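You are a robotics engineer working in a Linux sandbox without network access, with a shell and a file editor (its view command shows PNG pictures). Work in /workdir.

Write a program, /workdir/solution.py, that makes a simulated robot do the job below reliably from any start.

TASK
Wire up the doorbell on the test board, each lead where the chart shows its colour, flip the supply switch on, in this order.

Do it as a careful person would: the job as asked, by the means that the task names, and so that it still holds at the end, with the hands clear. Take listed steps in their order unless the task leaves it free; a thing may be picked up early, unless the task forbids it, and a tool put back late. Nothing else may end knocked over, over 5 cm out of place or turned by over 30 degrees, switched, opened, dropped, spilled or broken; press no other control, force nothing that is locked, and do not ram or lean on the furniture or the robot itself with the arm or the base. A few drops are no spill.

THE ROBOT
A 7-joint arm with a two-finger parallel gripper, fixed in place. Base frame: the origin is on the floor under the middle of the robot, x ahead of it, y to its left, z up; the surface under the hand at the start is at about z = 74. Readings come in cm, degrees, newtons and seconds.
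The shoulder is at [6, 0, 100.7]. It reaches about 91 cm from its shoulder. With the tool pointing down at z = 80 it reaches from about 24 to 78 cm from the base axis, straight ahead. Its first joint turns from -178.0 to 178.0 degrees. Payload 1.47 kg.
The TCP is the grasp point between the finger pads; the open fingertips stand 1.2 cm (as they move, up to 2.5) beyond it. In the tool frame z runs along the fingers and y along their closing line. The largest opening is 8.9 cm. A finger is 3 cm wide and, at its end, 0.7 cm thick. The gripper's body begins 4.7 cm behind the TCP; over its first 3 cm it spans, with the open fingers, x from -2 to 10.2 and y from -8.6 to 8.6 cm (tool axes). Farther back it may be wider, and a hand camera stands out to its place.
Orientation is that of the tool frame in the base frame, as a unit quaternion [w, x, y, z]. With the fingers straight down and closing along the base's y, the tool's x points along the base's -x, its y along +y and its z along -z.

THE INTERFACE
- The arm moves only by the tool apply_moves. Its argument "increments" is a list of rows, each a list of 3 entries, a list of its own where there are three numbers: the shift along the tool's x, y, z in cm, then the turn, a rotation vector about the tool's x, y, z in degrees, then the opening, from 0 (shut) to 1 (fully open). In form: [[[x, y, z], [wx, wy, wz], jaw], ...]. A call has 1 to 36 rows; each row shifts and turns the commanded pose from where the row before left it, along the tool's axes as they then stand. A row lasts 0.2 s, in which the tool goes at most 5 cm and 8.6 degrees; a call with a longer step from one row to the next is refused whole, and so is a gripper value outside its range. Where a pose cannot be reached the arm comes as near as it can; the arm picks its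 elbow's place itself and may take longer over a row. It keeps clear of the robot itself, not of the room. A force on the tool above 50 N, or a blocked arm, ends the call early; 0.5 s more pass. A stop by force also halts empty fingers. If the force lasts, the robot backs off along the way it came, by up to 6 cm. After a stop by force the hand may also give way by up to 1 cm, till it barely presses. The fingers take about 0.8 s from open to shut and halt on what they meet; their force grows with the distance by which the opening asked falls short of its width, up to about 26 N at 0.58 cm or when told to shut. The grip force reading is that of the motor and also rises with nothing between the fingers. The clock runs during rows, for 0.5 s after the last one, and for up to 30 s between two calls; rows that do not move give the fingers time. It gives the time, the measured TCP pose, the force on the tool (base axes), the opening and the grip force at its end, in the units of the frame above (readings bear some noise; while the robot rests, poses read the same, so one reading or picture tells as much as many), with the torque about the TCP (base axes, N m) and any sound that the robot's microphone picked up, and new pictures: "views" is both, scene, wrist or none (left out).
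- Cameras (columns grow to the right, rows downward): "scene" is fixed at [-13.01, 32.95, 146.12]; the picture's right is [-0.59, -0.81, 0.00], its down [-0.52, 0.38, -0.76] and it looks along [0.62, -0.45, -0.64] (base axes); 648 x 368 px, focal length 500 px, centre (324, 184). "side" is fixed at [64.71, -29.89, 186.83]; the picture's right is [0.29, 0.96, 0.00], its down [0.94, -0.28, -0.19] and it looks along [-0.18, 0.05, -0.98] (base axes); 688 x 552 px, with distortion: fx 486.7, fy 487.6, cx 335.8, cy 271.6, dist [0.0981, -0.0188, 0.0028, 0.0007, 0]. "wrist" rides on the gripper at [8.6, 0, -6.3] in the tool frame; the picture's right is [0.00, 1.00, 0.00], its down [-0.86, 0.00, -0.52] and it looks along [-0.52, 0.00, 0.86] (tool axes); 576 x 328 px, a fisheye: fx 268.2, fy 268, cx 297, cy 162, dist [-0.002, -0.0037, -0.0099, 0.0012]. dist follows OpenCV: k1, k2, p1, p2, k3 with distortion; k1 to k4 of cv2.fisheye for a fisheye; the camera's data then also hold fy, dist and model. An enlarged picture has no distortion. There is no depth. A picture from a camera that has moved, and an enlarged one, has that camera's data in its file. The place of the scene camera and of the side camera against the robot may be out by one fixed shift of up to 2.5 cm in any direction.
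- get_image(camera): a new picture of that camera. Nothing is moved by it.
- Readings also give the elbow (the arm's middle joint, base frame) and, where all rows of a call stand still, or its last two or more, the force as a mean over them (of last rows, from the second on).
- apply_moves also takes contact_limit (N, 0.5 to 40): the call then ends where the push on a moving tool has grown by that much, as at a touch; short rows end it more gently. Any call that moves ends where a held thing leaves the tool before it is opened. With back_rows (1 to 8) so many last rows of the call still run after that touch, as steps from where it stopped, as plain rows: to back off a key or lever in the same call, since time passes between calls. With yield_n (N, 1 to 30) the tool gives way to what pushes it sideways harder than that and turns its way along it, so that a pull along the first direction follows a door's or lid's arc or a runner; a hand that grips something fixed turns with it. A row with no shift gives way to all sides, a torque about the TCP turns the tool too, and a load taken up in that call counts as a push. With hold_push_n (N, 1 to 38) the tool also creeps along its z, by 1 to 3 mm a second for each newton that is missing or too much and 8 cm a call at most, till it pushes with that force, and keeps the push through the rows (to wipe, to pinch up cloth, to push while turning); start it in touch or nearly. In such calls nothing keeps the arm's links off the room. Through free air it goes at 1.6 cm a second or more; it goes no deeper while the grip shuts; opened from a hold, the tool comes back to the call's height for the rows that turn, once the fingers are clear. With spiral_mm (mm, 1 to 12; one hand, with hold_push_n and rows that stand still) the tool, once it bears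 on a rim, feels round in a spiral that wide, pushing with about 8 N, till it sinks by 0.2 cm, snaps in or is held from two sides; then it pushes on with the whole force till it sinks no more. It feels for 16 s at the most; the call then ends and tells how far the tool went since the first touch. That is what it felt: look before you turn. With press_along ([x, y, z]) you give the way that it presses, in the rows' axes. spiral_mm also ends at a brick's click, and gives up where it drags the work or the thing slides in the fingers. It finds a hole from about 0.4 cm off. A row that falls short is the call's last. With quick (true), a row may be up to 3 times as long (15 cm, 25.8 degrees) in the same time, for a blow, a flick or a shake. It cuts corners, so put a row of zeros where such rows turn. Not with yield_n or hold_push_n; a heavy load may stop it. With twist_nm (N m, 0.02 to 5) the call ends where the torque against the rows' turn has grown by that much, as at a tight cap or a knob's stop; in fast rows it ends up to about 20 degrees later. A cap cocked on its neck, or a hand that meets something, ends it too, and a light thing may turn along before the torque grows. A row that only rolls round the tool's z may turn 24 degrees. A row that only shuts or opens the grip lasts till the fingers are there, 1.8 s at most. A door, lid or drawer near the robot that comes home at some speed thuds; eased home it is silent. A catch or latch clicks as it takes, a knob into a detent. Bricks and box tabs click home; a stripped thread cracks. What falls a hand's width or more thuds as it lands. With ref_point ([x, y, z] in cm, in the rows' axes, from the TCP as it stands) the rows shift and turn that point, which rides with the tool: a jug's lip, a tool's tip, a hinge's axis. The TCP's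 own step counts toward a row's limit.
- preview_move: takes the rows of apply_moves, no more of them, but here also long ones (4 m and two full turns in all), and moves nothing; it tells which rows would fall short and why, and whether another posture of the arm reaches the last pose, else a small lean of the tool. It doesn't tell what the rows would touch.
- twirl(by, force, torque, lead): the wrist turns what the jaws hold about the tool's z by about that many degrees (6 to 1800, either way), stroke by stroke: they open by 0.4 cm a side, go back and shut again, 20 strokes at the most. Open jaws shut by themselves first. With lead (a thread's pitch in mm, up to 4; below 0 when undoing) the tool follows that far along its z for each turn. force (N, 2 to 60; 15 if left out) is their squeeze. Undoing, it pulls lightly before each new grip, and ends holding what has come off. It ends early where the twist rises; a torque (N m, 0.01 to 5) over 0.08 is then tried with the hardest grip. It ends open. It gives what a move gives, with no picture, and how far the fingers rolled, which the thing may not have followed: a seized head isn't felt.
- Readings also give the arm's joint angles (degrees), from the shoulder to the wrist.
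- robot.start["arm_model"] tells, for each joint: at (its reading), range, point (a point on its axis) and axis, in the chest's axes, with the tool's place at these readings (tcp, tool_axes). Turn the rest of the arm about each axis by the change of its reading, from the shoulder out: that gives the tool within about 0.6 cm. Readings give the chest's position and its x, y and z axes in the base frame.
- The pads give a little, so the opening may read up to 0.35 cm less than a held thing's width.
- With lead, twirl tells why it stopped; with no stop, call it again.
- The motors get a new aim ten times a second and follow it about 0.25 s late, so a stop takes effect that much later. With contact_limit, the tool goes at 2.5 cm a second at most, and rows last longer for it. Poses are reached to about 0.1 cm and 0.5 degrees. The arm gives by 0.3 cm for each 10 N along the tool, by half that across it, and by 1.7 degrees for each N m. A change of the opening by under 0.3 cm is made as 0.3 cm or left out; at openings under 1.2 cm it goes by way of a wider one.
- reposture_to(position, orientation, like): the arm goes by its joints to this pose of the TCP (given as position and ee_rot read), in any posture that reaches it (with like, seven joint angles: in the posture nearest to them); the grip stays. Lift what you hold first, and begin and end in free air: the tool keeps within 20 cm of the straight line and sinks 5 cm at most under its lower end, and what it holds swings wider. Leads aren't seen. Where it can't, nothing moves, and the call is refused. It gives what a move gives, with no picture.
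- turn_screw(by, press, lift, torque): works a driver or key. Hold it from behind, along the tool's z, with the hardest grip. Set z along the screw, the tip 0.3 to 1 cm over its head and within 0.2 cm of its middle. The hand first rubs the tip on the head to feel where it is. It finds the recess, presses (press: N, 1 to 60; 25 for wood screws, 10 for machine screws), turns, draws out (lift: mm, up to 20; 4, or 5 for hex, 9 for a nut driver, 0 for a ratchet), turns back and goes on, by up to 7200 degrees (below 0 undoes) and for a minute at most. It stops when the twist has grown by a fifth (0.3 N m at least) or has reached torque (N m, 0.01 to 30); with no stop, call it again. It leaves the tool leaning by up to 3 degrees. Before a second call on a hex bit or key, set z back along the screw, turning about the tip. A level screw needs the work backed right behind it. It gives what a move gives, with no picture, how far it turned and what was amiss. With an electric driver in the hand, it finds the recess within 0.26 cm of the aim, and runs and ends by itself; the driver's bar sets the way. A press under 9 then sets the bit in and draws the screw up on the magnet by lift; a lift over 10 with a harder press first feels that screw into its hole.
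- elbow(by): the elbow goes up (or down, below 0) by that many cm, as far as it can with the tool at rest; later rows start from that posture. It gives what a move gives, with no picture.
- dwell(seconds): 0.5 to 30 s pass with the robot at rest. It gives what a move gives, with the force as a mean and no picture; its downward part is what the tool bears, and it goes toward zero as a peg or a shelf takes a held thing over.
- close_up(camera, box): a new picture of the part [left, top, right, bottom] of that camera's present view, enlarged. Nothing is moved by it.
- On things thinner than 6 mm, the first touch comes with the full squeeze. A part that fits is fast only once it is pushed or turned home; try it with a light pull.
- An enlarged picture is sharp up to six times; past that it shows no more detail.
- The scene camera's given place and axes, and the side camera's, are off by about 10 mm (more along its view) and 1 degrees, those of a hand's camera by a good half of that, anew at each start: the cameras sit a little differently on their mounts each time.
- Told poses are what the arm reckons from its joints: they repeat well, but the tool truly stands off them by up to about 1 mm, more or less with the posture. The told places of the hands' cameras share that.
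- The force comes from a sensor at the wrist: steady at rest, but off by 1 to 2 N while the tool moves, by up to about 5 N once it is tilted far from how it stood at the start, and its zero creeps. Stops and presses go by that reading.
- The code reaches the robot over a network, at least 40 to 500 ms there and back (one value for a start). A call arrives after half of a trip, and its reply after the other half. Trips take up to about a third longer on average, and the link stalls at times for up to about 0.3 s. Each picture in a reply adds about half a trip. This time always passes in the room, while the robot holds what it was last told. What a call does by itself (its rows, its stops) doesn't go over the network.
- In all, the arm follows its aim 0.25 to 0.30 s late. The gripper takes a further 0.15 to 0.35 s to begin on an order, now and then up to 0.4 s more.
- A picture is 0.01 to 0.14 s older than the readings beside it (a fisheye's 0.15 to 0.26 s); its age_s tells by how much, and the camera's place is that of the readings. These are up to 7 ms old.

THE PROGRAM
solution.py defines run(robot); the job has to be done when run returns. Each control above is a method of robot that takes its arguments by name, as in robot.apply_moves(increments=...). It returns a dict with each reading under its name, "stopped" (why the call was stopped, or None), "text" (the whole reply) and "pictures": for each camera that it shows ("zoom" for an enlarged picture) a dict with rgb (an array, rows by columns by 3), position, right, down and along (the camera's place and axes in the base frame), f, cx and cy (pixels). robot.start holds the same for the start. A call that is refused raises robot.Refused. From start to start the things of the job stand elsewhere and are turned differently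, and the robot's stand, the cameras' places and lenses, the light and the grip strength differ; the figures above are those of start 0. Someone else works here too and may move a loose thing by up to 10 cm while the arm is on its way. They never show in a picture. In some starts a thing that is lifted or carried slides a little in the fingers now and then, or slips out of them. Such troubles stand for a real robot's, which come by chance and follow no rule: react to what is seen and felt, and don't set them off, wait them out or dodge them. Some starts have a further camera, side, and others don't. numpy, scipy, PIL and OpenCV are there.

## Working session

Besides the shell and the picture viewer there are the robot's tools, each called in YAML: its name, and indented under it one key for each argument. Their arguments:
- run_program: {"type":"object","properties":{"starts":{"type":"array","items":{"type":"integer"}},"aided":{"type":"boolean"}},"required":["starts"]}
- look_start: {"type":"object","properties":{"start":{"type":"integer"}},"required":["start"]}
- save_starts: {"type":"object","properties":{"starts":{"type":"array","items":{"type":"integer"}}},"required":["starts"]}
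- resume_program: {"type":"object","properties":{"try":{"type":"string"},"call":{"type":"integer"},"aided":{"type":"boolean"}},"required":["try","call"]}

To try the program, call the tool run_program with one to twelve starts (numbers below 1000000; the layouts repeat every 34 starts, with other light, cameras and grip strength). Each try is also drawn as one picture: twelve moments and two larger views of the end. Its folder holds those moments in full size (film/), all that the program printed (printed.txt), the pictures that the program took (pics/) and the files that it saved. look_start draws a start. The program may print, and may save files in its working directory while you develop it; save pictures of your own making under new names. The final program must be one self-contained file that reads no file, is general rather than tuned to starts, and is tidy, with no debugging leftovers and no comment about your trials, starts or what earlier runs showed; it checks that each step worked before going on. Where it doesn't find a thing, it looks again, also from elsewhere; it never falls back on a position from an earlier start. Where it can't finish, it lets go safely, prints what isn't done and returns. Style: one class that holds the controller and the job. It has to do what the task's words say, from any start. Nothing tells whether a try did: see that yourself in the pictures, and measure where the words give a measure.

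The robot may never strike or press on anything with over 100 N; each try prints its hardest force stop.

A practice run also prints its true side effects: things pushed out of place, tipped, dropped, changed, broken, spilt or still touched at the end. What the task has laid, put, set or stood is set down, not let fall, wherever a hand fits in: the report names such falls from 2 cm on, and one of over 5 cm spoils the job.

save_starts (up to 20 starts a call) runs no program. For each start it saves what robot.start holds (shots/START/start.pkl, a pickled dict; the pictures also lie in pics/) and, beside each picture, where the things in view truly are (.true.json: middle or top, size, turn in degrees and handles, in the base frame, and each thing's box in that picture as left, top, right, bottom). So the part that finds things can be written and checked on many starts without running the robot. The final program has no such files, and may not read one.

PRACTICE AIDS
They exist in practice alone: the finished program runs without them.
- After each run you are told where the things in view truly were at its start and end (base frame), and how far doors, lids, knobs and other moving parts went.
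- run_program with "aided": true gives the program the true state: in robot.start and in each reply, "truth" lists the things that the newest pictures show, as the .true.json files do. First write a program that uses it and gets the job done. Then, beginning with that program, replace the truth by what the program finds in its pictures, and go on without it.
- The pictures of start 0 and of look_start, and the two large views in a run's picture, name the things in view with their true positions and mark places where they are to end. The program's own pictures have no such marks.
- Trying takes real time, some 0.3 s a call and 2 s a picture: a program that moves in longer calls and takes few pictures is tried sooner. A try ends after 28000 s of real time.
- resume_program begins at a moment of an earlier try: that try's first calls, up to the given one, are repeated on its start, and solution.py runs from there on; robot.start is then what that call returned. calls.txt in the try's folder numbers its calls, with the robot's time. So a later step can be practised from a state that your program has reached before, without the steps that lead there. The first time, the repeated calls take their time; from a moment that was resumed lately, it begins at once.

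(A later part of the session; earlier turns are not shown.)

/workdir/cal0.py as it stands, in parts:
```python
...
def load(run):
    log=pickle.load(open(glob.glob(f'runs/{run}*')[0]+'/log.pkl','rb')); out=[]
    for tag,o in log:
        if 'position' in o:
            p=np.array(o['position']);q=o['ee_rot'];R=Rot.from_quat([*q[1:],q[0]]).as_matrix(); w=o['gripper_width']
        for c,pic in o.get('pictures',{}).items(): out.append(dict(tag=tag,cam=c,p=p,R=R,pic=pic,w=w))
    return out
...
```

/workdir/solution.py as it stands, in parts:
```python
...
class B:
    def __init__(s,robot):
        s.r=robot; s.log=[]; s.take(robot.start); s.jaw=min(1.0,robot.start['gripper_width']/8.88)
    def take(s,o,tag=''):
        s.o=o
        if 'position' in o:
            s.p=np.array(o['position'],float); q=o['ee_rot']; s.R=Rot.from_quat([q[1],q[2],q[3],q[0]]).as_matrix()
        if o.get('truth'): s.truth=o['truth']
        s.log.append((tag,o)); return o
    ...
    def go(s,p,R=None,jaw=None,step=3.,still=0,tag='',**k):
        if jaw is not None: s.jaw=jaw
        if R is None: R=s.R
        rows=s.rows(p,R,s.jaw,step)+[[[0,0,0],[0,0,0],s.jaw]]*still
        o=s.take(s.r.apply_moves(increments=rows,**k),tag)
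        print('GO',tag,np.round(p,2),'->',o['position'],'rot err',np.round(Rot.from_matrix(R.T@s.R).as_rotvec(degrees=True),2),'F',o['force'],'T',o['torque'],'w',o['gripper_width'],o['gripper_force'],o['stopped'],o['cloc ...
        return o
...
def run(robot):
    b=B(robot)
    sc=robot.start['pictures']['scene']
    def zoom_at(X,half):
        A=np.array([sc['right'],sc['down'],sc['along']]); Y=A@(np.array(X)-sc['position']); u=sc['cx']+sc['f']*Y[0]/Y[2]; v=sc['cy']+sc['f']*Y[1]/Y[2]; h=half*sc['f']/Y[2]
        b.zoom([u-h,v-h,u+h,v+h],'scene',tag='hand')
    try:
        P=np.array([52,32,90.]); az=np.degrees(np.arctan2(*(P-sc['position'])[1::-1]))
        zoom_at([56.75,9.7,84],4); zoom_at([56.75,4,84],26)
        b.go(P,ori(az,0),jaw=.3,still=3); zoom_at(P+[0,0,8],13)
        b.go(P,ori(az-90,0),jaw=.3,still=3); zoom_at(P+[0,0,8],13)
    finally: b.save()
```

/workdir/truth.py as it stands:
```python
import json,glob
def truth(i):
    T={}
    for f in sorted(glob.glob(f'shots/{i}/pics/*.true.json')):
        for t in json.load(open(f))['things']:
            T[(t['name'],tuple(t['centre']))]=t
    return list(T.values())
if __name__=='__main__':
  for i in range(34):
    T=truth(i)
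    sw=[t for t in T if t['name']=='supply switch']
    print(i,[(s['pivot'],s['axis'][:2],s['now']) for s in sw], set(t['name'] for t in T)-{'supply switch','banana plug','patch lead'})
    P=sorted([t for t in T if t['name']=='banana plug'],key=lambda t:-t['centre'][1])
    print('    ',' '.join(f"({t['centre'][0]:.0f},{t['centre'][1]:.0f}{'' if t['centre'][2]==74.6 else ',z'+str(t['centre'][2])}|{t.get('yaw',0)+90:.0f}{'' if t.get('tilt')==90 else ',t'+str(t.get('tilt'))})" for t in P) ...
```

View /workdir/v/a.png

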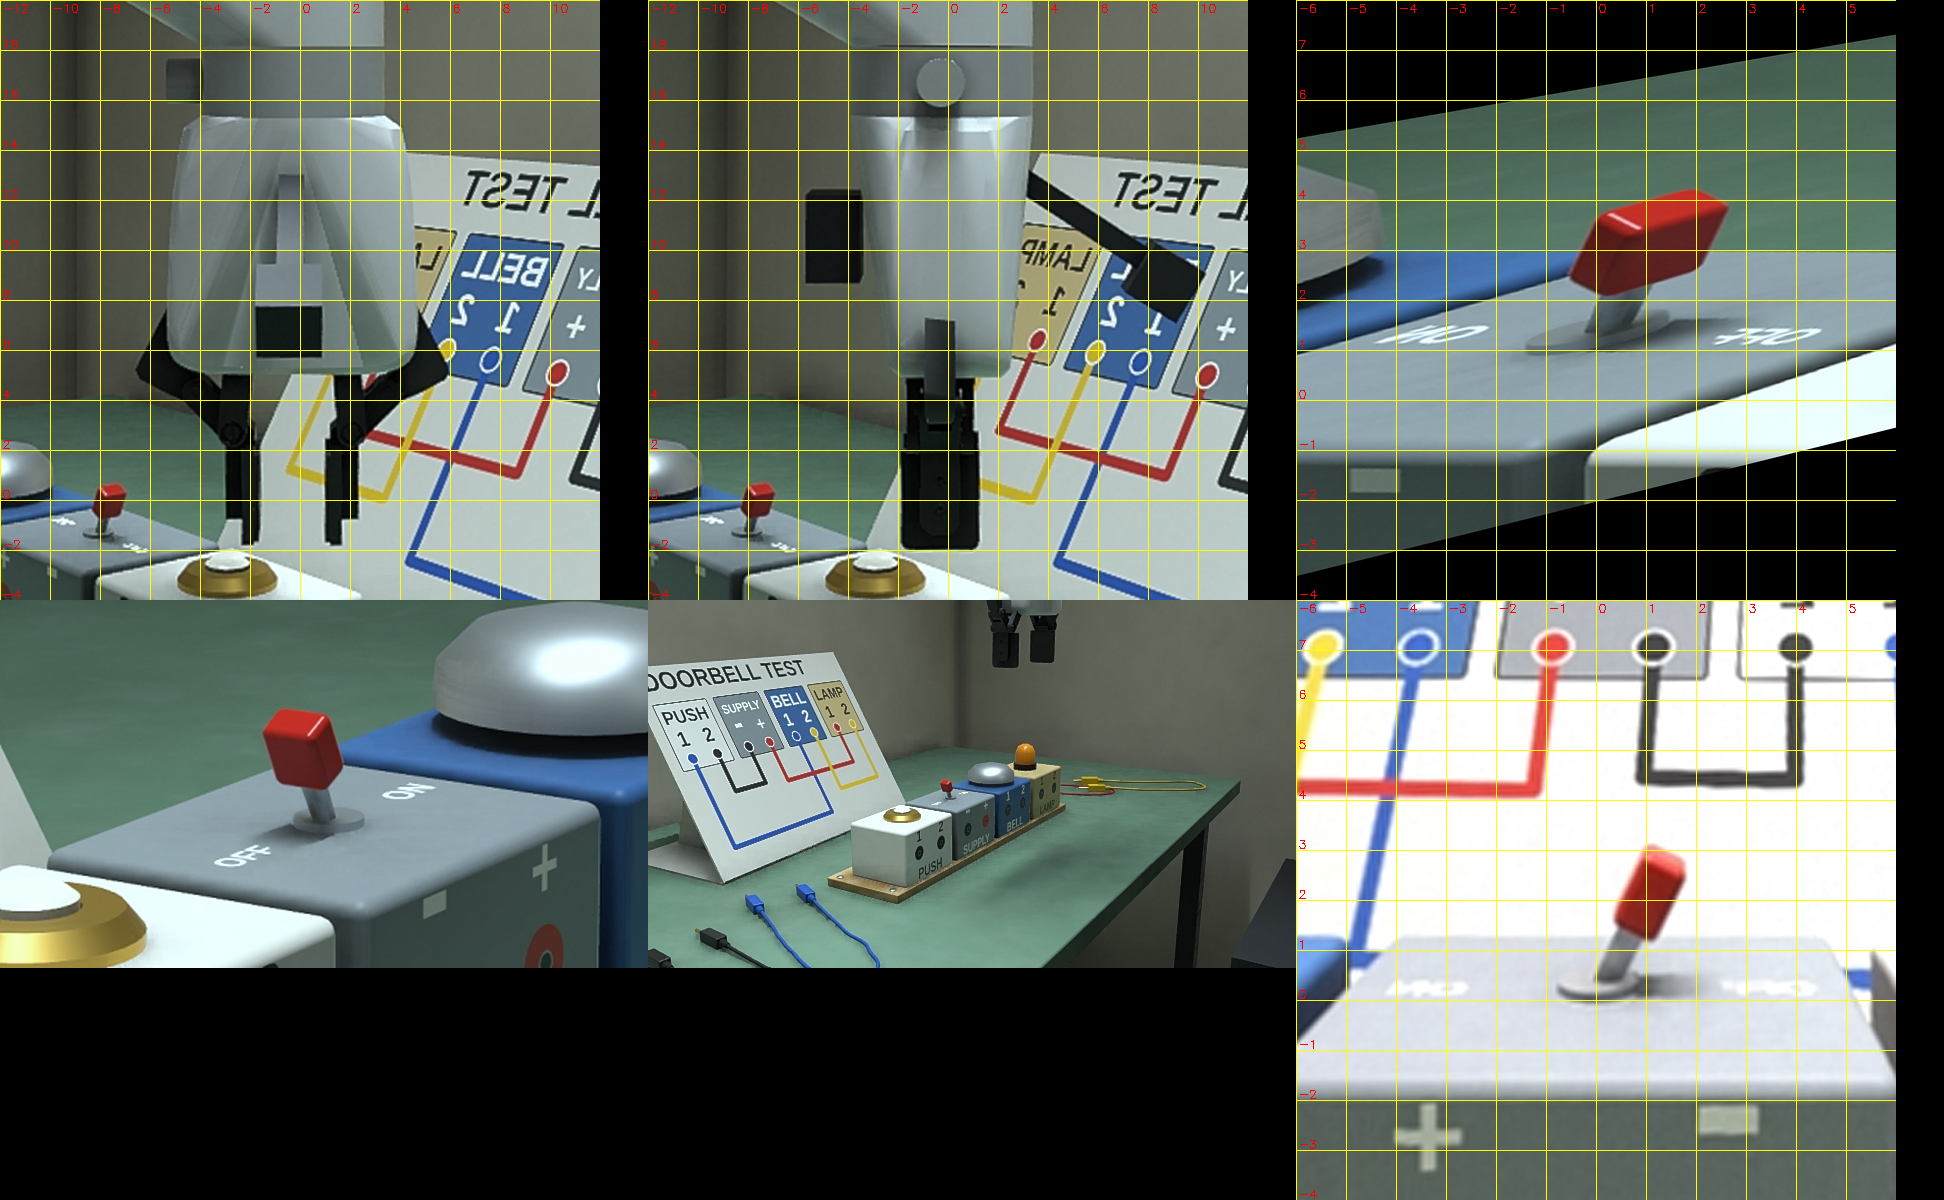

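```bash
cd /workdir; mkdir -p src; cat > src/00_head.py <<'E'
"""Wire up the doorbell test board as its chart shows, then switch the supply on.

Lengths are in cm, angles in degrees, forces in newtons.
A pose of the tool is [x, y, z, yaw, tilt, roll]. With all three angles at zero the fingers point
down and the hand camera looks ahead along +x; tilt swings the fingers forward. Yaw is not wrapped:
it also tells how far the last joint is wound.
A place on the table is [x, y, yaw].
"""
import itertools
from types import SimpleNamespace

import cv2
import numpy as np
from scipy.ndimage import gaussian_filter1d
from scipy.optimize import least_squares
from scipy.spatial.transform import Rotation

# The robot.
TABLE_Z = 74.0
SHOULDER = np.array([6.0, 0.0, 100.7])
WRIST_BACK, WRIST_ASIDE, WRIST_REACH = 24.7, 7.6, 62.5
FULL_OPENING = 8.88
FINGERTIP = 2.5
FINGERS_DOWN = np.diag([-1.0, 1.0, -1.0])
TRAVEL_HEIGHT = 19.0

# The board. Origin on the table under the middle of the socket faces, x into the board, y left.
MODULE_Y = np.array([17.1, 5.7, -5.7, -17.1])
SOCKETS = np.array([[0.0, y + side, 5.0] for y in MODULE_Y for side in (2.4, -2.4)])
SOCKET_NAMES = ("PUSH 1", "PUSH 2", "SUPPLY -", "SUPPLY +", "BELL 1", "BELL 2", "LAMP 1", "LAMP 2")
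SOCKET_RADIUS = 0.9
MODULE_DEPTH, MODULE_TOP, BOARD_END = 8.4, 8.0, 24.7
BOARD_BOXES = np.array([
    [[-1.0, -BOARD_END, -5.0], [9.4, BOARD_END, 1.2]],
    [[0.0, -22.3, -5.0], [MODULE_DEPTH, 22.3, MODULE_TOP]],
    [[1.5, 14.4, 0.0], [6.9, 19.8, 10.0]],
    [[3.4, 3.7, 0.0], [5.0, 7.7, 11.3]],
    [[0.6, -9.3, 0.0], [7.8, -2.1, 11.5]],
    [[2.3, -19.0, 0.0], [6.1, -15.2, 13.8]]])
LEVER_PIVOT = np.array([4.2, 5.7, MODULE_TOP])

# The chart. Origin under the middle of its lower edge, x to its back.
CHART_HALF_WIDTH, CHART_DEPTH = 21.0, 19.3
CHART_TOP = np.array([13.5, 0.0, 26.5])

# A plug. Origin in the middle of its body, x toward the pin.
PLUG_HALF, PLUG_FRONT, PIN_TIP, PIN_RADIUS, PLUG_TAIL = 0.65, 1.6, 3.5, 0.2, -2.6
CABLE_RADIUS = 0.2

# Colours as (log R/G, log B/G), in pictures balanced on the table top.
TABLE_TINT = np.array([-0.17, -0.15])
MODULE_TINTS = np.array([[0.0, 0.0], [-0.03, 0.06], [-0.5, 0.45], [0.13, -0.35]])
LEAD_TINTS = {"black": (0.0, 0.0), "blue": (-0.6, 0.6), "red": (1.2, 0.0), "yellow": (0.2, -1.0)}


def wrap(angle):
    return (angle + 180.0) % 360.0 - 180.0


def heading(yaw):
    """Unit vectors in the table's plane."""
    return np.stack([np.cos(np.radians(yaw)), np.sin(np.radians(yaw))], -1)


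def bearing(vector):
    return np.degrees(np.arctan2(vector[..., 1], vector[..., 0]))


def grid(*axes):
    """All combinations of the values on the axes, one to a row."""
    return np.stack(np.meshgrid(*axes, indexing="ij"), -1).reshape(-1, len(axes)).astype(float)


def ramp(value, low, high):
    return np.clip((value - low) / (high - low), 0.0, 1.0)


def turned(points, yaw):
    """Points turned about the vertical."""
    points = np.asarray(points, float)
    cos, sin = np.cos(np.radians(yaw)), np.sin(np.radians(yaw))
    x, y = cos * points[..., 0] - sin * points[..., 1], sin * points[..., 0] + cos * points[..., 1]
    return np.stack([x, y] + [points[..., 2] + 0 * x for _ in range(points.shape[-1] - 2)], -1)


def tool_axes(pose):
    angles = np.asarray(pose, float)[..., [3, 5, 4]] * [1, 1, -1]
    return Rotation.from_euler("ZXY", angles, degrees=True).as_matrix() @ FINGERS_DOWN


def winding(pose):
    """The last joint's angle at a pose, were the elbow straight up."""
    return bearing(pose[..., :2] - SHOULDER[:2]) - pose[..., 3] - 180.0


def stretch(pose):
    """The distance from the shoulder to the wrist at a pose."""
    along = tool_axes(pose)[..., 2]
    arm = pose[..., :3] - WRIST_BACK * along - SHOULDER
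    across = np.linalg.norm(np.cross(arm, along), axis=-1)
    return np.hypot((arm * along).sum(-1), across - WRIST_ASIDE)


def winding_limit(pose):
    """The last joint's range, and what a swing of the elbow adds to it."""
    return 175.0 + np.interp(stretch(pose), [47.0, 57.0, 63.0], [36.0, 24.0, 11.0])


def between(start, end, shift, turn):
    """Poses after start up to end, at most so far apart."""
    count = max(np.linalg.norm(end[:3] - start[:3]) / shift, np.abs(end[3:] - start[3:]).sum() / turn)
    return np.linspace(start, end, int(count) + 2)[1:]


def box_distance(points, boxes):
    """Signed distance from each point to the nearest box."""
    gap = np.maximum(boxes[:, 0] - points[..., None, :], points[..., None, :] - boxes[:, 1])
    return (np.linalg.norm(np.maximum(gap, 0.0), axis=-1) + np.minimum(gap.max(-1), 0.0)).min(-1)


def climb(score, guess, step, rounds=4):
    """The nearby best of a score that rates many rows of parameters at once."""
    guess, step = np.asarray(guess, float), np.asarray(step, float)
    offsets = grid(*[[0, -1, 1, -2, 2]] * len(guess))
    for _ in range(rounds):
        trials = guess + offsets * step
        scores = score(trials)
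        guess, step = trials[scores.argmax()], step / 2
    return guess, scores.max()


E
cat > src/10_motion.py <<'E'
class DoorbellJob:
    """The arm's controller and the job."""

    def __init__(self, robot):
        self.robot = robot
        self.table = TABLE_Z
        self.mount_error = np.zeros(6)
        self.gains = np.ones(3, np.float32)
        self.board = None
        self.chart = None
        self.wiring = {}
        self.seated = set()
        self.switched_on = False
        self.pose = np.zeros(6)
        self.note(robot.start)
        self.pose[3] += 360.0 * round((winding(self.pose) - self.joints[6]) / 360.0)
        self.opening = self.width
        picture, axes = robot.start["pictures"]["wrist"], tool_axes(self.pose)
        self.lens = picture
        self.camera_offset = (picture["position"] - self.pose[:3]) @ axes
        self.camera_axes = axes.T @ np.array([picture["right"], picture["down"], picture["along"]]).T

    # ---- Moving ----

    def note(self, reply):
        """Keep the readings of a reply."""
        axes = Rotation.from_quat(np.roll(reply["ee_rot"], -1)).as_matrix()
        yaw, roll, lean = Rotation.from_matrix(axes @ FINGERS_DOWN).as_euler("ZXY", degrees=True)
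        self.pose = np.r_[reply["position"], self.pose[3] + wrap(yaw - self.pose[3]), -lean, roll]
        self.joints = np.array(reply["joint angles"])
        self.force = np.array(reply.get("mean force", reply["force"]))
        self.width = reply["gripper_width"]
        return reply

    def rows(self, path, step):
        """Rows that lead from the present pose through a path and pause at each corner."""
        rows, last, jaw = [], self.pose, min(1.0, self.opening / FULL_OPENING)
        for corner in path:
            for pose in [*between(last, corner, step, 8.0), corner]:
                axes = tool_axes(last)
                turn = Rotation.from_matrix(axes.T @ tool_axes(pose)).as_rotvec(degrees=True)
                rows.append([((pose[:3] - last[:3]) @ axes).tolist(), turn.tolist(), jaw])
                last = pose
        return rows

    def move(self, *path, step=3.0, **options):
        """Go through the poses; true if the tool came to the last one."""
        rows = self.rows(path, step)
        for first in range(0, len(rows), 36):
            part = rows[first:first + 36]
            wound = self.joints[6] - winding(self.pose)
            reply = self.note(self.robot.apply_moves(increments=part, **options))
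            self.pose[3] += 360.0 * round((wound + winding(self.pose) - self.joints[6]) / 360.0)
            if reply["stopped"]:
                return False
        error = np.abs(self.pose - path[-1])
        return error[:3].max() < 0.6 and error[3:].max() < 3.0

    def stay(self, count, **options):
        rows = [[[0, 0, 0], [0, 0, 0], min(1.0, self.opening / FULL_OPENING)]] * count
        return self.note(self.robot.apply_moves(increments=rows, **options))

    def grip(self, opening):
        self.opening = opening
        self.stay(1)

    def at_height(self, pose, height):
        return np.r_[pose[:2], self.table + height, pose[3:]]

    def wound(self, pose, near):
        """The same pose with the last joint wound as near to a given angle as it can be."""
        pose = np.array(pose, float)
        options = wrap(winding(pose)) + np.array([-360.0, 0.0, 360.0])
        excess = np.maximum(np.abs(options) - winding_limit(pose), 0.0)
        pose[3] += winding(pose) - options[np.argmin(np.abs(options - near) + 1e4 * excess)]
        return pose

    def hand_points(self, opening):
        """Points on the hand and its camera, in the tool's frame."""
        half = opening / 2
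        camera = self.camera_offset + self.camera_axes @ self.mount_error[:3]
        side = np.vstack([
            grid([-1.6, 0, 1.6], [half + 0.7], [FINGERTIP]),
            grid([-1.6, 0, 1.6], [half + 1.3], [1.3, 0, -1.5]),
            grid([-1.5, 1.5], [half + 2.0], [-2.5]),
            grid([-0.7, 0.7], [4.0 + 0.7 * half], [-3.7]),
            grid([-0.7, 0.7], [5.3 + 0.75 * half], [-4.7, -6.0]),
            grid([-2.4, 0, 2.4], [0, 1.7, 3.4], [-4.7, -7.0]),
            grid([-1.8, 1.8], [5.0], [-5.2, -7.0]),
            grid([-3.6, 0, 3.6], [0, 2.5, 5.0], [-10, -15, -20, -25]),
            grid([-5.5], [0, 2.0], [-8.4, -12])])
        return np.vstack([side, side * [1, -1, 1], camera + grid([-1.3, 0.3, 1.9], [-1.4, 0, 1.4], [0.9, -1.0])])

    def room(self, points):
        """How far points are from the board, the plugs in it and the chart."""
        distance = np.full(points.shape[:-1], 99.0)
        if self.board is not None:
            plugs = [SOCKETS[k] + [[-5.0, -0.8, -0.8], [0.0, 0.8, 0.8]] for k in self.seated]
            distance = box_distance(self.local(self.board, points), np.array([*BOARD_BOXES, *plugs]))
        if self.chart is not None:
            x, y, z = np.moveaxis(self.local(self.chart, points), -1, 0)
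            front = (CHART_TOP[0] * z - CHART_TOP[2] * x) / np.linalg.norm(CHART_TOP)
            faces = [front, np.abs(y) - CHART_HALF_WIDTH, x - CHART_DEPTH, z - CHART_TOP[2]]
            distance = np.minimum(distance, np.max(faces, axis=0) - 0.7)
        return distance

    def clearance(self, poses, opening):
        """The least room round the hand at each pose."""
        poses = np.atleast_2d(poses)
        points = poses[:, None, :3] + self.hand_points(opening) @ tool_axes(poses).transpose(0, 2, 1)
        return self.room(points).min(1)

    def path_clearance(self, path, opening):
        poses = np.vstack([between(a, b, 1.5, 10.0) for a, b in zip(path, path[1:])])
        return self.clearance(poses, opening).min()

    def drawn_in(self, pose):
        """A pose moved toward the shoulder as far as it takes to be in reach."""
        pose = np.array(pose, float)
        for _ in range(60):
            if stretch(pose) > WRIST_REACH + 1.0:
                pose[:2] -= heading(bearing(pose[:2] - SHOULDER[:2])) / 2
        return pose

    def unwind(self, goal):
        """High over the table, take a posture with the elbow up and the last joint wound for a goal."""
        azimuth = bearing(goal[:2] - SHOULDER[:2])
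        wind = np.clip(winding(goal), -180.0, 180.0)
        swing = -30.0 * np.sign(wind) * ramp(abs(wind), 120.0, 170.0)
        home = np.r_[SHOULDER[:2] + 50.0 * heading(azimuth), self.table + 30.0, azimuth - wind - 180.0, 0, 0]
        self.move(self.drawn_in(self.at_height(self.pose, 30.0)), step=4.5)
        try:
            self.note(self.robot.reposture_to(
                position=home[:3].tolist(),
                orientation=np.roll(Rotation.from_matrix(tool_axes(home)).as_quat(), 1).tolist(),
                like=[azimuth - swing, 15.0, swing, 100.0, 0.0, 70.0, float(np.clip(wind, -165.0, 165.0))]))
        except self.robot.Refused:
            return
        self.pose[3] += 360.0 * round((winding(self.pose) - self.joints[6]) / 360.0)

    def travel(self, goal):
        """Take the empty hand to a pose, over the board and round the chart."""
        for attempt in range(2):
            if attempt or abs(winding(goal) - winding(self.pose)) > 200.0:
                self.unwind(goal)
            start, end = (self.drawn_in(self.at_height(pose, max(TRAVEL_HEIGHT, pose[2] - self.table)))
                          for pose in (self.pose, goal))
            middle = (start + end) / 2
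            middle[:2] = SHOULDER[:2] + 42.0 * heading(bearing(middle[:2] - SHOULDER[:2]))
            paths = [[start, end, goal], [start, middle, end, goal]]
            if min(self.pose[2], goal[2]) > self.table + 9.0:
                paths.insert(0, [goal])
            opening = max(self.opening, self.width)
            path = max(paths, key=lambda way: min(2.5, round(self.path_clearance([self.pose, *way], opening), 1)))
            if self.move(*path, step=4.0):
                return True
        return False

E
cat > src/20_see.py <<'E'
    # ---- Seeing ----

    def world(self, places, points):
        """Points of a thing in the base frame, for one place of it or for each of many."""
        places = np.asarray(places, float)
        places = places.reshape(places.shape[:-1] + (1,) * (np.ndim(points) - 1) + (3,))
        return turned(points, places[..., 2]) + places * [1, 1, 0] + [0, 0, self.table]

    def local(self, place, points):
        return turned(points - np.r_[place[:2], self.table][:np.shape(points)[-1]], -place[2])

    def view(self, picture):
        """A picture of the hand camera with its colours balanced and the hand's state at the time."""
        rgb = cv2.GaussianBlur(picture["rgb"].astype(np.float32), (0, 0), 0.7) * self.gains
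        logs = np.log(rgb + 6.0)
        left, _, right = np.linalg.svd(np.array([picture["right"], picture["down"], picture["along"]]).T)
        return SimpleNamespace(picture=picture, rgb=rgb, tint=logs[..., [0, 2]] - logs[..., [1]],
                               axes=left @ right, pose=self.pose.copy(), width=self.width)

    def camera(self, view, error=None):
        error = self.mount_error if error is None else error
        return (view.picture["position"] + view.axes @ error[:3],
                view.axes @ Rotation.from_rotvec(error[3:], degrees=True).as_matrix())

    @staticmethod
    def pixels(lens, rays):
        """Column and row of rays that are given in a camera's axes."""
        if lens.get("model") == "fisheye":
            radius = np.hypot(rays[..., 0], rays[..., 1]) + 1e-9
            angle = np.arctan2(radius, rays[..., 2])
            scale = angle * np.polyval([*lens["dist"][::-1], 1.0], np.minimum(angle, 1.4) ** 2) / radius
        else:
            scale = 1.0 / np.maximum(rays[..., 2], 1e-3)
        focal = [lens["f"], lens.get("fy", lens["f"])]
        return rays[..., :2] * scale[..., None] * focal + [lens["cx"] - 0.5, lens["cy"] - 0.5]

    def project(self, view, points, error=None):
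        position, axes = self.camera(view, error)
        return self.pixels(view.picture, (points - position) @ axes)

    def sample(self, view, image, points):
        """What an image made from a view holds at points in the base frame; zero outside it."""
        spots = np.clip(self.project(view, points), -9, 9999).astype(np.float32).reshape(-1, 2)
        count = len(spots)
        spots = np.resize(spots, (count // 1024 + 1, 1024, 2))
        values = cv2.remap(np.asarray(image, np.float32), spots, None, cv2.INTER_LINEAR)
        return values.reshape(-1, *image.shape[2:])[:count].reshape(points.shape[:-1] + image.shape[2:])

    def close_up(self, point, radius):
        """An enlarged view of what lies within a radius of a point."""
        ray = ((point - self.pose[:3]) @ tool_axes(self.pose) - self.camera_offset) @ self.camera_axes
        ray -= self.mount_error[:3]
        half = np.clip(self.lens["f"] * np.arctan2(radius, np.linalg.norm(ray)), 40, 163)
        middle = np.clip(self.pixels(self.lens, ray), half, np.array(self.lens["rgb"].shape[1::-1]) - half)
        box = np.r_[middle - half, middle + half].astype(int).tolist()
        return self.view(self.robot.close_up(camera="wrist", box=box)["pictures"]["zoom"])

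    def wide_view(self):
        return self.view(self.robot.get_image(camera="wrist")["pictures"]["wrist"])

    def viewpoint(self, point, distance, yaw, tilt=0.0, roll=0.0):
        """The pose from which the hand camera looks straight at a point."""
        pose = np.r_[point, yaw, tilt, roll]
        pose[:3] -= tool_axes(pose) @ (self.camera_offset + distance * self.camera_axes[:, 2])
        return self.wound(self.drawn_in(pose), winding(self.pose))

    def balance_colours(self, view):
        """Take the camera's colour cast out, going by the table under the hand."""
        patch = self.world([*self.pose[:2], 0.0], grid(np.arange(0, 20), np.arange(-15, 16), [0]))
        red, blue = np.exp(TABLE_TINT - np.median(self.sample(view, view.tint, patch), axis=0))
        self.gains = self.gains * np.float32([red, 1.0, blue])

    def spot_board(self, view):
        """The board's rough place, from the colours of its modules' tops, or None."""
        rim = np.array([p for p in grid([0.8, 3.0, 5.4, 7.6], [-4.4, -3.6, 3.6, 4.4], [MODULE_TOP])])
        parts = [(rim + [0, y, 0], tint) for y, tint in zip(MODULE_Y, MODULE_TINTS)]
        parts.append((grid([-4.0, -2.5], np.linspace(-22, 22, 8), [0]), TABLE_TINT))
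        likeness = [np.exp(-((view.tint - tint) ** 2).sum(-1) / (0.08 + 0.3 * np.linalg.norm(tint)) ** 2)
                    for _, tint in parts]

        def score(places):
            means = [self.sample(view, image, self.world(places, points)).mean(1)
                     for image, (points, _) in zip(likeness, parts)]
            return np.prod(np.array(means) + 0.02, axis=0) ** (1 / len(parts))

        places = grid(np.arange(25, 85, 1.5), np.arange(-45, 45, 1.5), np.arange(-32, 33, 8))
        scores = np.concatenate([score(part) for part in np.array_split(places, 8)])
        place, quality = climb(score, places[scores.argmax()], [0.8, 0.8, 3.0])
        return place if quality > 0.45 else None

E
cat > build.py <<'E'
import glob,sys
src=''.join(open(f).read() for f in sorted(glob.glob('src/*.py')))
open('job.py','w').write(src)
if len(sys.argv)>1:
    open('solution.py','w').write(src+''.join('\n'+open(f).read() for f in sys.argv[1:] if f!='final'))
E
python3 build.py; cat > t_board.py <<'E'
import pickle,time,numpy as np
from types import SimpleNamespace as NS
from job import *
from truth import truth
for i in range(34):
    st=pickle.load(open(f'shots/{i}/start.pkl','rb'))
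    j=DoorbellJob(NS(start=st)); t=time.time()
    j.balance_colours(j.view(st['pictures']['wrist'])); v=j.view(st['pictures']['wrist'])
    b=j.spot_board(v); pv=[t for t in truth(i) if t['name']=='supply switch'][0]['pivot']
    tb=np.array([pv[0]-4.2,pv[1]-5.7,0])
    rim=grid([0.8, 3.0, 5.4, 7.6], [-4.4, -3.6, 3.6, 4.4], [MODULE_TOP])
    print(i,np.round(j.pose[3]),None if b is None else np.round(b-tb,1),np.round(j.gains,2),round(time.time()-t,1),[np.round(np.median(j.sample(v,v.tint,j.world(b,rim+[0,y,0])),0).astype(float),2).tolist() for y in MODULE_Y] if b is not None else '')
E
python3 t_board.py
```

```text
0 0.0 [-0.2  0.6 -0.4] [0.99 1.   0.97] 0.1 [[-0.01, -0.03], [-0.03, 0.01], [-0.35, 0.32], [0.06, -0.31]]
1 -360.0 [-1.3  0.5  0. ] [0.96 1.   1.07] 0.1 [[-0.03, 0.04], [-0.03, 0.03], [-0.36, 0.35], [0.1, -0.31]]
2 0.0 [-0.3 -0.  -0.4] [0.99 1.   1.02] 0.1 [[-0.01, 0.02], [-0.03, 0.01], [-0.36, 0.33], [0.1, -0.33]]
3 -0.0 [-0.7  0.  -1.5] [0.98 1.   1.06] 0.1 [[-0.02, 0.03], [-0.03, 0.01], [-0.32, 0.31], [0.1, -0.33]]
4 0.0 [-0.7  1.2  0.8] [0.92 1.   1.09] 0.1 [[-0.06, 0.05], [-0.03, 0.01], [-0.3, 0.32], [0.08, -0.31]]
5 -360.0 [-0.9 -1.2  0.4] [0.92 1.   1.11] 0.1 [[-0.05, 0.05], [-0.03, 0.04], [-0.29, 0.34], [0.05, -0.26]]
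6 0.0 [-1.4 -0.3 -0.8] [0.98 1.   1.04] 0.1 [[-0.02, 0.01], [-0.03, 0.01], [-0.31, 0.32], [0.02, -0.27]]
7 0.0 [-0.1 -1.  -1.9] [1.02 1.   0.96] 0.1 [[0.02, -0.04], [-0.03, 0.01], [-0.34, 0.34], [0.12, -0.34]]
8 0.0 [ 0.8 -2.2  1.9] [0.99 1.   1.03] 0.1 [[-0.01, 0.02], [-0.02, 0.01], [-0.32, 0.34], [0.1, -0.31]]
9 -360.0 [-0.6  0.3 -1.9] [0.95 1.   1.07] 0.1 [[-0.02, 0.03], [-0.03, 0.03], [-0.34, 0.32], [0.09, -0.28]]
10 0.0 [-0.8  1.  -5.4] [0.95 1.   1.11] 0.1 [[-0.05, 0.1], [-0.03, 0.01], [-0.32, 0.2], [0.08, -0.33]]
11 -0.0 [-1.4 -0.9  1.5] [0.94 1.   1.05] 0.1 [[-0.06, 0.04], [-0.06, 0.01], [-0.36, 0.33], [0.06, -0.32]]
12 -360.0 [-1.1 -1.5 -0.8] [0.98 1.   1.04] 0.1 [[-0.02, 0.03], [-0.04, 0.02], [-0.29, 0.28], [0.06, -0.28]]
13 0.0 [-1.   0.3 -0.4] [0.96 1.   1.04] 0.1 [[-0.04, 0.04], [-0.06, 0.01], [-0.38, 0.34], [0.08, -0.33]]
14 -360.0 [-1.2  0.4  0.4] [0.91 1.   1.12] 0.1 [[-0.05, 0.01], [-0.08, 0.06], [-0.39, 0.37], [0.06, -0.28]]
15 0.0 [ 0.2 -0.3 -1.9] [1.01 1.   1.01] 0.1 [[0.02, -0.02], [-0.02, 0.01], [-0.31, 0.35], [0.14, -0.33]]
16 0.0 None [0.88 1.   0.93] 0.1 
17 -0.0 [-1.1  0.3 -1.1] [1.01 1.   1.01] 0.1 [[-0.01, -0.02], [-0.03, 0.01], [-0.33, 0.33], [0.11, -0.33]]
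18 0.0 [-0.4 -1.6 -2.6] [0.95 1.   1.06] 0.1 [[-0.03, 0.02], [-0.02, 0.01], [-0.33, 0.33], [0.1, -0.32]]
19 -360.0 [-0.3  0.6 -2.2] [0.95 1.   1.08] 0.1 [[-0.04, 0.04], [-0.03, 0.03], [-0.35, 0.31], [0.04, -0.28]]
20 0.0 [-1.2 -0.2 -0.4] [0.92 1.   1.06] 0.1 [[-0.07, 0.03], [-0.03, 0.01], [-0.32, 0.32], [0.08, -0.31]]
21 0.0 [0.  1.5 1.1] [0.97 1.   1.05] 0.1 [[-0.03, 0.04], [-0.03, 0.02], [-0.3, 0.34], [0.09, -0.31]]
22 -0.0 [-0.5 -0.7 -3. ] [0.97 1.   1.09] 0.1 [[-0.04, 0.06], [-0.03, -0.16], [-0.32, 0.33], [0.08, -0.31]]
23 0.0 [-0.5 -0.7 -0.4] [0.96 1.   1.07] 0.1 [[-0.04, 0.05], [-0.03, 0.01], [-0.31, 0.3], [0.07, -0.32]]
24 0.0 [-1.4  1.4  0. ] [0.95 1.   1.08] 0.1 [[-0.05, 0.06], [-0.03, 0.03], [-0.33, 0.36], [0.12, -0.33]]
25 0.0 [ 1.3 -1.4  2.2] [0.95 1.   1.04] 0.1 [[-0.0, -0.01], [-0.02, 0.02], [-0.31, 0.36], [0.14, -0.32]]
26 -360.0 [-0.8 -0.6 -1.9] [0.94 1.   1.03] 0.1 [[-0.05, 0.01], [-0.03, 0.02], [-0.34, 0.32], [-0.03, -0.31]]
27 -360.0 [ 0.7  0.6 -3. ] [1.03 1.   1.01] 0.1 [[0.03, 0.01], [-0.03, 0.01], [-0.35, 0.34], [0.1, -0.32]]
28 -360.0 [ 0.1 -0.1  1.5] [0.93 1.   1.04] 0.1 [[-0.07, 0.04], [-0.08, 0.03], [-0.37, 0.34], [0.04, -0.3]]
29 -360.0 [ 0.  -0.2 -0.4] [1.   1.   1.04] 0.1 [[-0.02, 0.04], [-0.03, 0.03], [-0.35, 0.34], [0.09, -0.31]]
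30 0.0 [-0.7  0.8  0.8] [1.05 1.   0.95] 0.1 [[0.02, -0.04], [-0.03, 0.01], [-0.36, 0.34], [0.07, -0.28]]
31 0.0 [ 0.1 -0.3 -1.5] [0.98 1.   1.05] 0.1 [[-0.01, 0.01], [-0.03, 0.02], [-0.36, 0.35], [0.12, -0.34]]
32 0.0 [-1.5  0.3 -3.8] [1.02 1.   0.97] 0.1 [[0.02, -0.03], [-0.03, 0.01], [-0.35, 0.33], [0.12, -0.32]]
33 0.0 [-0.4  0.9 -0.8] [0.96 1.   1.03] 0.1 [[-0.04, 0.03], [-0.03, 0.01], [-0.33, 0.32], [-0.04, -0.26]]
```

```bash
cd /workdir; python3 - <<'E'
import re
s=open('src/20_see.py').read()
a=s.index('    def balance_colours'); b=s.index('    def spot_board')
s=s[:a]+'''    def balance_colours(self, view):
        """Take the camera's colour cast out, going by the green table top."""
        red, blue = view.tint[..., 0], view.tint[..., 1]
        green = (red + blue < -0.2) & (np.abs(red - blue) < 0.35) & (view.rgb[..., 1] > 50)
        if green.mean() > 0.05:
            red, blue = np.exp(TABLE_TINT - np.median(view.tint[green], axis=0))
            self.gains = self.gains * np.float32([red, 1.0, blue])

    # ---- The board ----

'''+s[b:]
s+='''    def spot_socket(self, view, guess, reach=0.35, share=0.8):
        """The middle of the socket's collar that is seen near a point of the board's face, or None."""
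        round_it = heading(np.arange(0, 360, 7.5))
        across = turned([[0, 1, 0], [0, 0, 1]], self.board[2])
        for half in (reach, 0.15):
            radii = SOCKET_RADIUS + np.arange(-half, half, 0.01)
            spokes = self.sample(view, view.rgb, guess + (round_it @ across)[:, None] * radii[:, None])
            edges = gaussian_filter1d(spokes[..., 1:].sum(-1), 3, axis=1, order=1, mode="nearest")
            rim = round_it * radii[edges.argmax(1), None]
            fit = least_squares(
                lambda c: np.r_[np.linalg.norm(rim - c[:2], axis=1) - c[2], c[2] - SOCKET_RADIUS],
                [0.0, 0.0, SOCKET_RADIUS], loss="cauchy", f_scale=0.03)
            guess = guess + fit.x[:2] @ across
        fits = (np.abs(fit.fun) < 0.04).mean() > share and abs(fit.x[2] - SOCKET_RADIUS) < 0.1
        return guess if fits else None

    def spot_sockets(self, view):
        """The pixel of each socket that a view shows."""
        circle = np.c_[np.zeros(12), heading(np.arange(0, 360, 30))]
        light = np.log(view.rgb[..., 1:].sum(-1) + 12.0)

        def shifted(shifts):
            aside, up, slope = (shifts[..., k, None] for k in range(3))
            return SOCKETS + np.stack(np.broadcast_arrays(0.0, aside, up + slope * SOCKETS[:, 1]), -1)

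        def score(shifts):
            inner, outer = (self.sample(view, light, self.world(self.board, shifted(shifts)[:, :, None] + r * circle))
                            for r in (0.65, 1.15))
            return (np.clip(outer - inner, 0.0, 0.3).mean(2) ** 3).sum(1)

        shifts = grid(np.arange(-2.2, 2.3, 0.2), np.arange(-2.4, 2.5, 0.2), np.arange(-0.06, 0.07, 0.02))
        best, _ = climb(score, shifts[score(shifts).argmax()], [0.1, 0.1, 0.008], 2)
        found = [self.spot_socket(view, guess) for guess in self.world(self.board, shifted(best))]
        return {k: self.project(view, point) for k, point in enumerate(found) if point is not None}

    def adjust(self, sightings):
        """Fit the camera's seat on the hand, the board's place and the table's height to the sightings."""
        def misfit(x):
            sockets = self.world(x[6:9], SOCKETS + [0, 0, x[9] - self.table])
            errors = [(self.project(view, sockets[list(seen)], x[:6]) - list(seen.values())).ravel()
                      * 1500.0 / view.picture["f"] for view, seen in sightings]
            return np.concatenate([*errors, x[:6] / 0.6, [(x[9] - TABLE_Z) / 0.5]])

        fit = least_squares(misfit, np.r_[self.mount_error, self.board, self.table], loss="soft_l1")
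        self.mount_error, self.board, self.table = fit.x[:6], fit.x[6:9], fit.x[9]
        return np.median(np.abs(fit.fun))

    def find_board(self):
        """Find the board, then measure it and the hand camera's true seat from several sides."""
        picture = self.robot.start["pictures"]["wrist"]
        self.balance_colours(self.view(picture))
        self.board = self.spot_board(self.view(picture))
        for azimuth in (0.0, 35.0, -35.0):
            if self.board is None:
                lookout = np.r_[SHOULDER[:2] + 40.0 * heading(azimuth), self.table + 34.0, azimuth, 5.0, 0.0]
                self.travel(self.wound(lookout, winding(self.pose)))
                self.balance_colours(self.wide_view())
                self.board = self.spot_board(self.wide_view())
        if self.board is None:
            raise RuntimeError("the test board is not to be seen")
        side = np.sign(winding(self.pose))
        sightings = []
        for aside, distance, yaw, tilt, roll in (
                (0, 30, 15, 22, 0), (0, 22, 60, 12, 0), (-6, 19, 15, -10, 0), (6, 19, 25, 18, 22),
                (0, 21, 15, 42, 0), (-6, 22, 20, 20, -15), (0, 26, 40, 25, 0), (6, 20, 20, 5, 0)):
            target = self.world(self.board, [0.0, -side * aside, 5.0 + 0.08 * max(tilt, 0)])
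            self.travel(self.viewpoint(target, distance, self.board[2] + side * yaw, tilt, side * roll))
            view = self.close_up(target, 0.75 * distance)
            if not sightings:
                nearer = self.spot_board(view)
                self.board = self.board if nearer is None else nearer
            seen = self.spot_sockets(view)
            if len(seen) >= 3:
                sightings.append((view, seen))
                if self.adjust(sightings) < 2.5 and len(sightings) >= 5:
                    return
        raise RuntimeError("the board's sockets cannot be measured")

'''
open('src/20_see.py','w').write(s)
s=open('src/00_head.py').read()
s=s.replace("[[0.0, 0.0], [-0.03, 0.06], [-0.5, 0.45], [0.13, -0.35]]","[[-0.02, 0.02], [-0.03, 0.02], [-0.34, 0.34], [0.1, -0.32]]")
open('src/00_head.py','w').write(s)
E
cat > proxy.py <<'E'
import pickle as _pk, time as _tm, traceback as _tb
class _Proxy:
    def __init__(s,r):
        s.r=r; s.start=r.start; s.Refused=r.Refused; s.log=[('start',{},r.start)]
    def __getattr__(s,n):
        def f(**k):
            t=_tm.time()
            try: o=getattr(s.r,n)(**k)
            except s.r.Refused as e:
                s.log.append((n,k,{'refused':str(e)})); print('#',len(s.log)-1,n,'REFUSED',e); raise
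            o['real']=_tm.time()-t
            s.log.append((n,k,o)); return o
        return f
    def save(s):
        out=[]
        for n,k,o in s.log:
            o=dict(o)
            if 'pictures' in o: o['pictures']={c:dict(p,rgb=cv2.imencode('.png',p['rgb'])[1]) for c,p in o['pictures'].items()}
            out.append((n,k,o))
        _pk.dump(out,open('log.pkl','wb'))
E
cat > collect.py <<'E'
def run(robot):
    r=_Proxy(robot); j=DoorbellJob(r); out={}
    try:
        j.find_board()
        print('CAL',np.round(j.mount_error,2),np.round(j.board,2),round(j.table,2),len(r.log))
        out=dict(mount=j.mount_error,board=j.board,table=j.table,gains=j.gains,views={})
        def keep(n,v): out['views'][n]=(dict(v.picture,rgb=cv2.imencode('.png',v.picture['rgb'])[1]),v.pose,v.width)
        side=np.sign(winding(j.pose))
        t=j.world(j.board,[24,0,10]); j.travel(j.viewpoint(t,45,side*5,25)); keep('chart',j.close_up(t,40))
        for s in (-side,side):
            t=j.world(j.board,[3,s*35,0]); j.travel(j.viewpoint(t,40,s*10,-5) if s==-side else j.wound(j.viewpoint(t,40,s*10,-5),-s*180)); keep(f'side{int(s)}',j.close_up(t,40))
            print(np.round(j.pose),j.joints)
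    finally:
        r.save(); _pk.dump(out,open('out.pkl','wb'))
        print('stops',[o['stopped'] for n,k,o in r.log if o.get('stopped')],'real',round(sum(o.get('real',0) for n,k,o in r.log)))
E
python3 build.py proxy.py collect.py; python3 t_board.py | cut -c1-30 | paste - - - -; df -h . | tail -1
```

```text
0 0.0 [-0.2  0.5 -0.4] [1.   1	1 -360.0 [-1.2  0.9  0. ] [0.9	2 0.0 [ 0.4 -0.1 -1.9] [1.   1	3 -0.0 [-0.8  0.1 -2.2] [0.98 
4 0.0 [-0.7  1.2  0.4] [0.92 1	5 -360.0 [-0.9 -0.3  0. ] [0.9	6 0.0 [-1.3 -0.2 -0.8] [0.99 1	7 0.0 [-0.2 -1.2 -0.8] [1.02 1
8 0.0 [ 0.8 -2.2  1.9] [0.99 1	9 -360.0 [-0.5  0.5 -0.8] [0.9	10 0.0 [-0.6 -0.8  0.2] [0.95 	11 -0.0 [-1.6 -0.7  0.4] [0.98
12 -360.0 [-0.9 -1.5 -0.8] [0.	13 0.0 [-1.   0.1 -0.4] [1.01 	14 -360.0 [-0.3  1.2  1.9] [0.	15 0.0 [ 0.2 -0.2 -2.2] [1.01 
16 0.0 [ 0.1  0.1 -0.4] [1.   	17 -0.0 [-1.   0.3 -1.1] [1.01	18 0.0 [-0.3 -1.5 -3. ] [0.95 	19 -360.0 [-0.1  0.8 -1.1] [0.
20 0.0 [-1.1 -0.3 -0.4] [0.92 	21 0.0 [0.1 1.5 0.8] [0.98 1. 	22 -0.0 [-0.5 -0.6 -2.4] [0.97	23 0.0 [-0.5 -0.5 -0.4] [0.96 
24 0.0 [-1.5  1.4 -0.8] [0.96 	25 0.0 [ 0.4 -0.9 -2.2] [0.94 	26 -360.0 [-0.8  0.7 -0.4] [0.	27 -360.0 [ 0.7  0.7 -3.4] [1.
28 -360.0 [0.1 0.1 1.5] [0.99 	29 -360.0 [0.2 0.4 0.4] [1.01 	30 0.0 [-0.8  1.   0.8] [1.05 	31 0.0 [ 0.4  0.  -3. ] [0.99 
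32 0.0 [-1.6  0.2 -4.1] [1.02 	33 0.0 [-0.3  0.8 -0.4] [0.97 		
/dev/vda        252G  1.7G   80G   3% /
```

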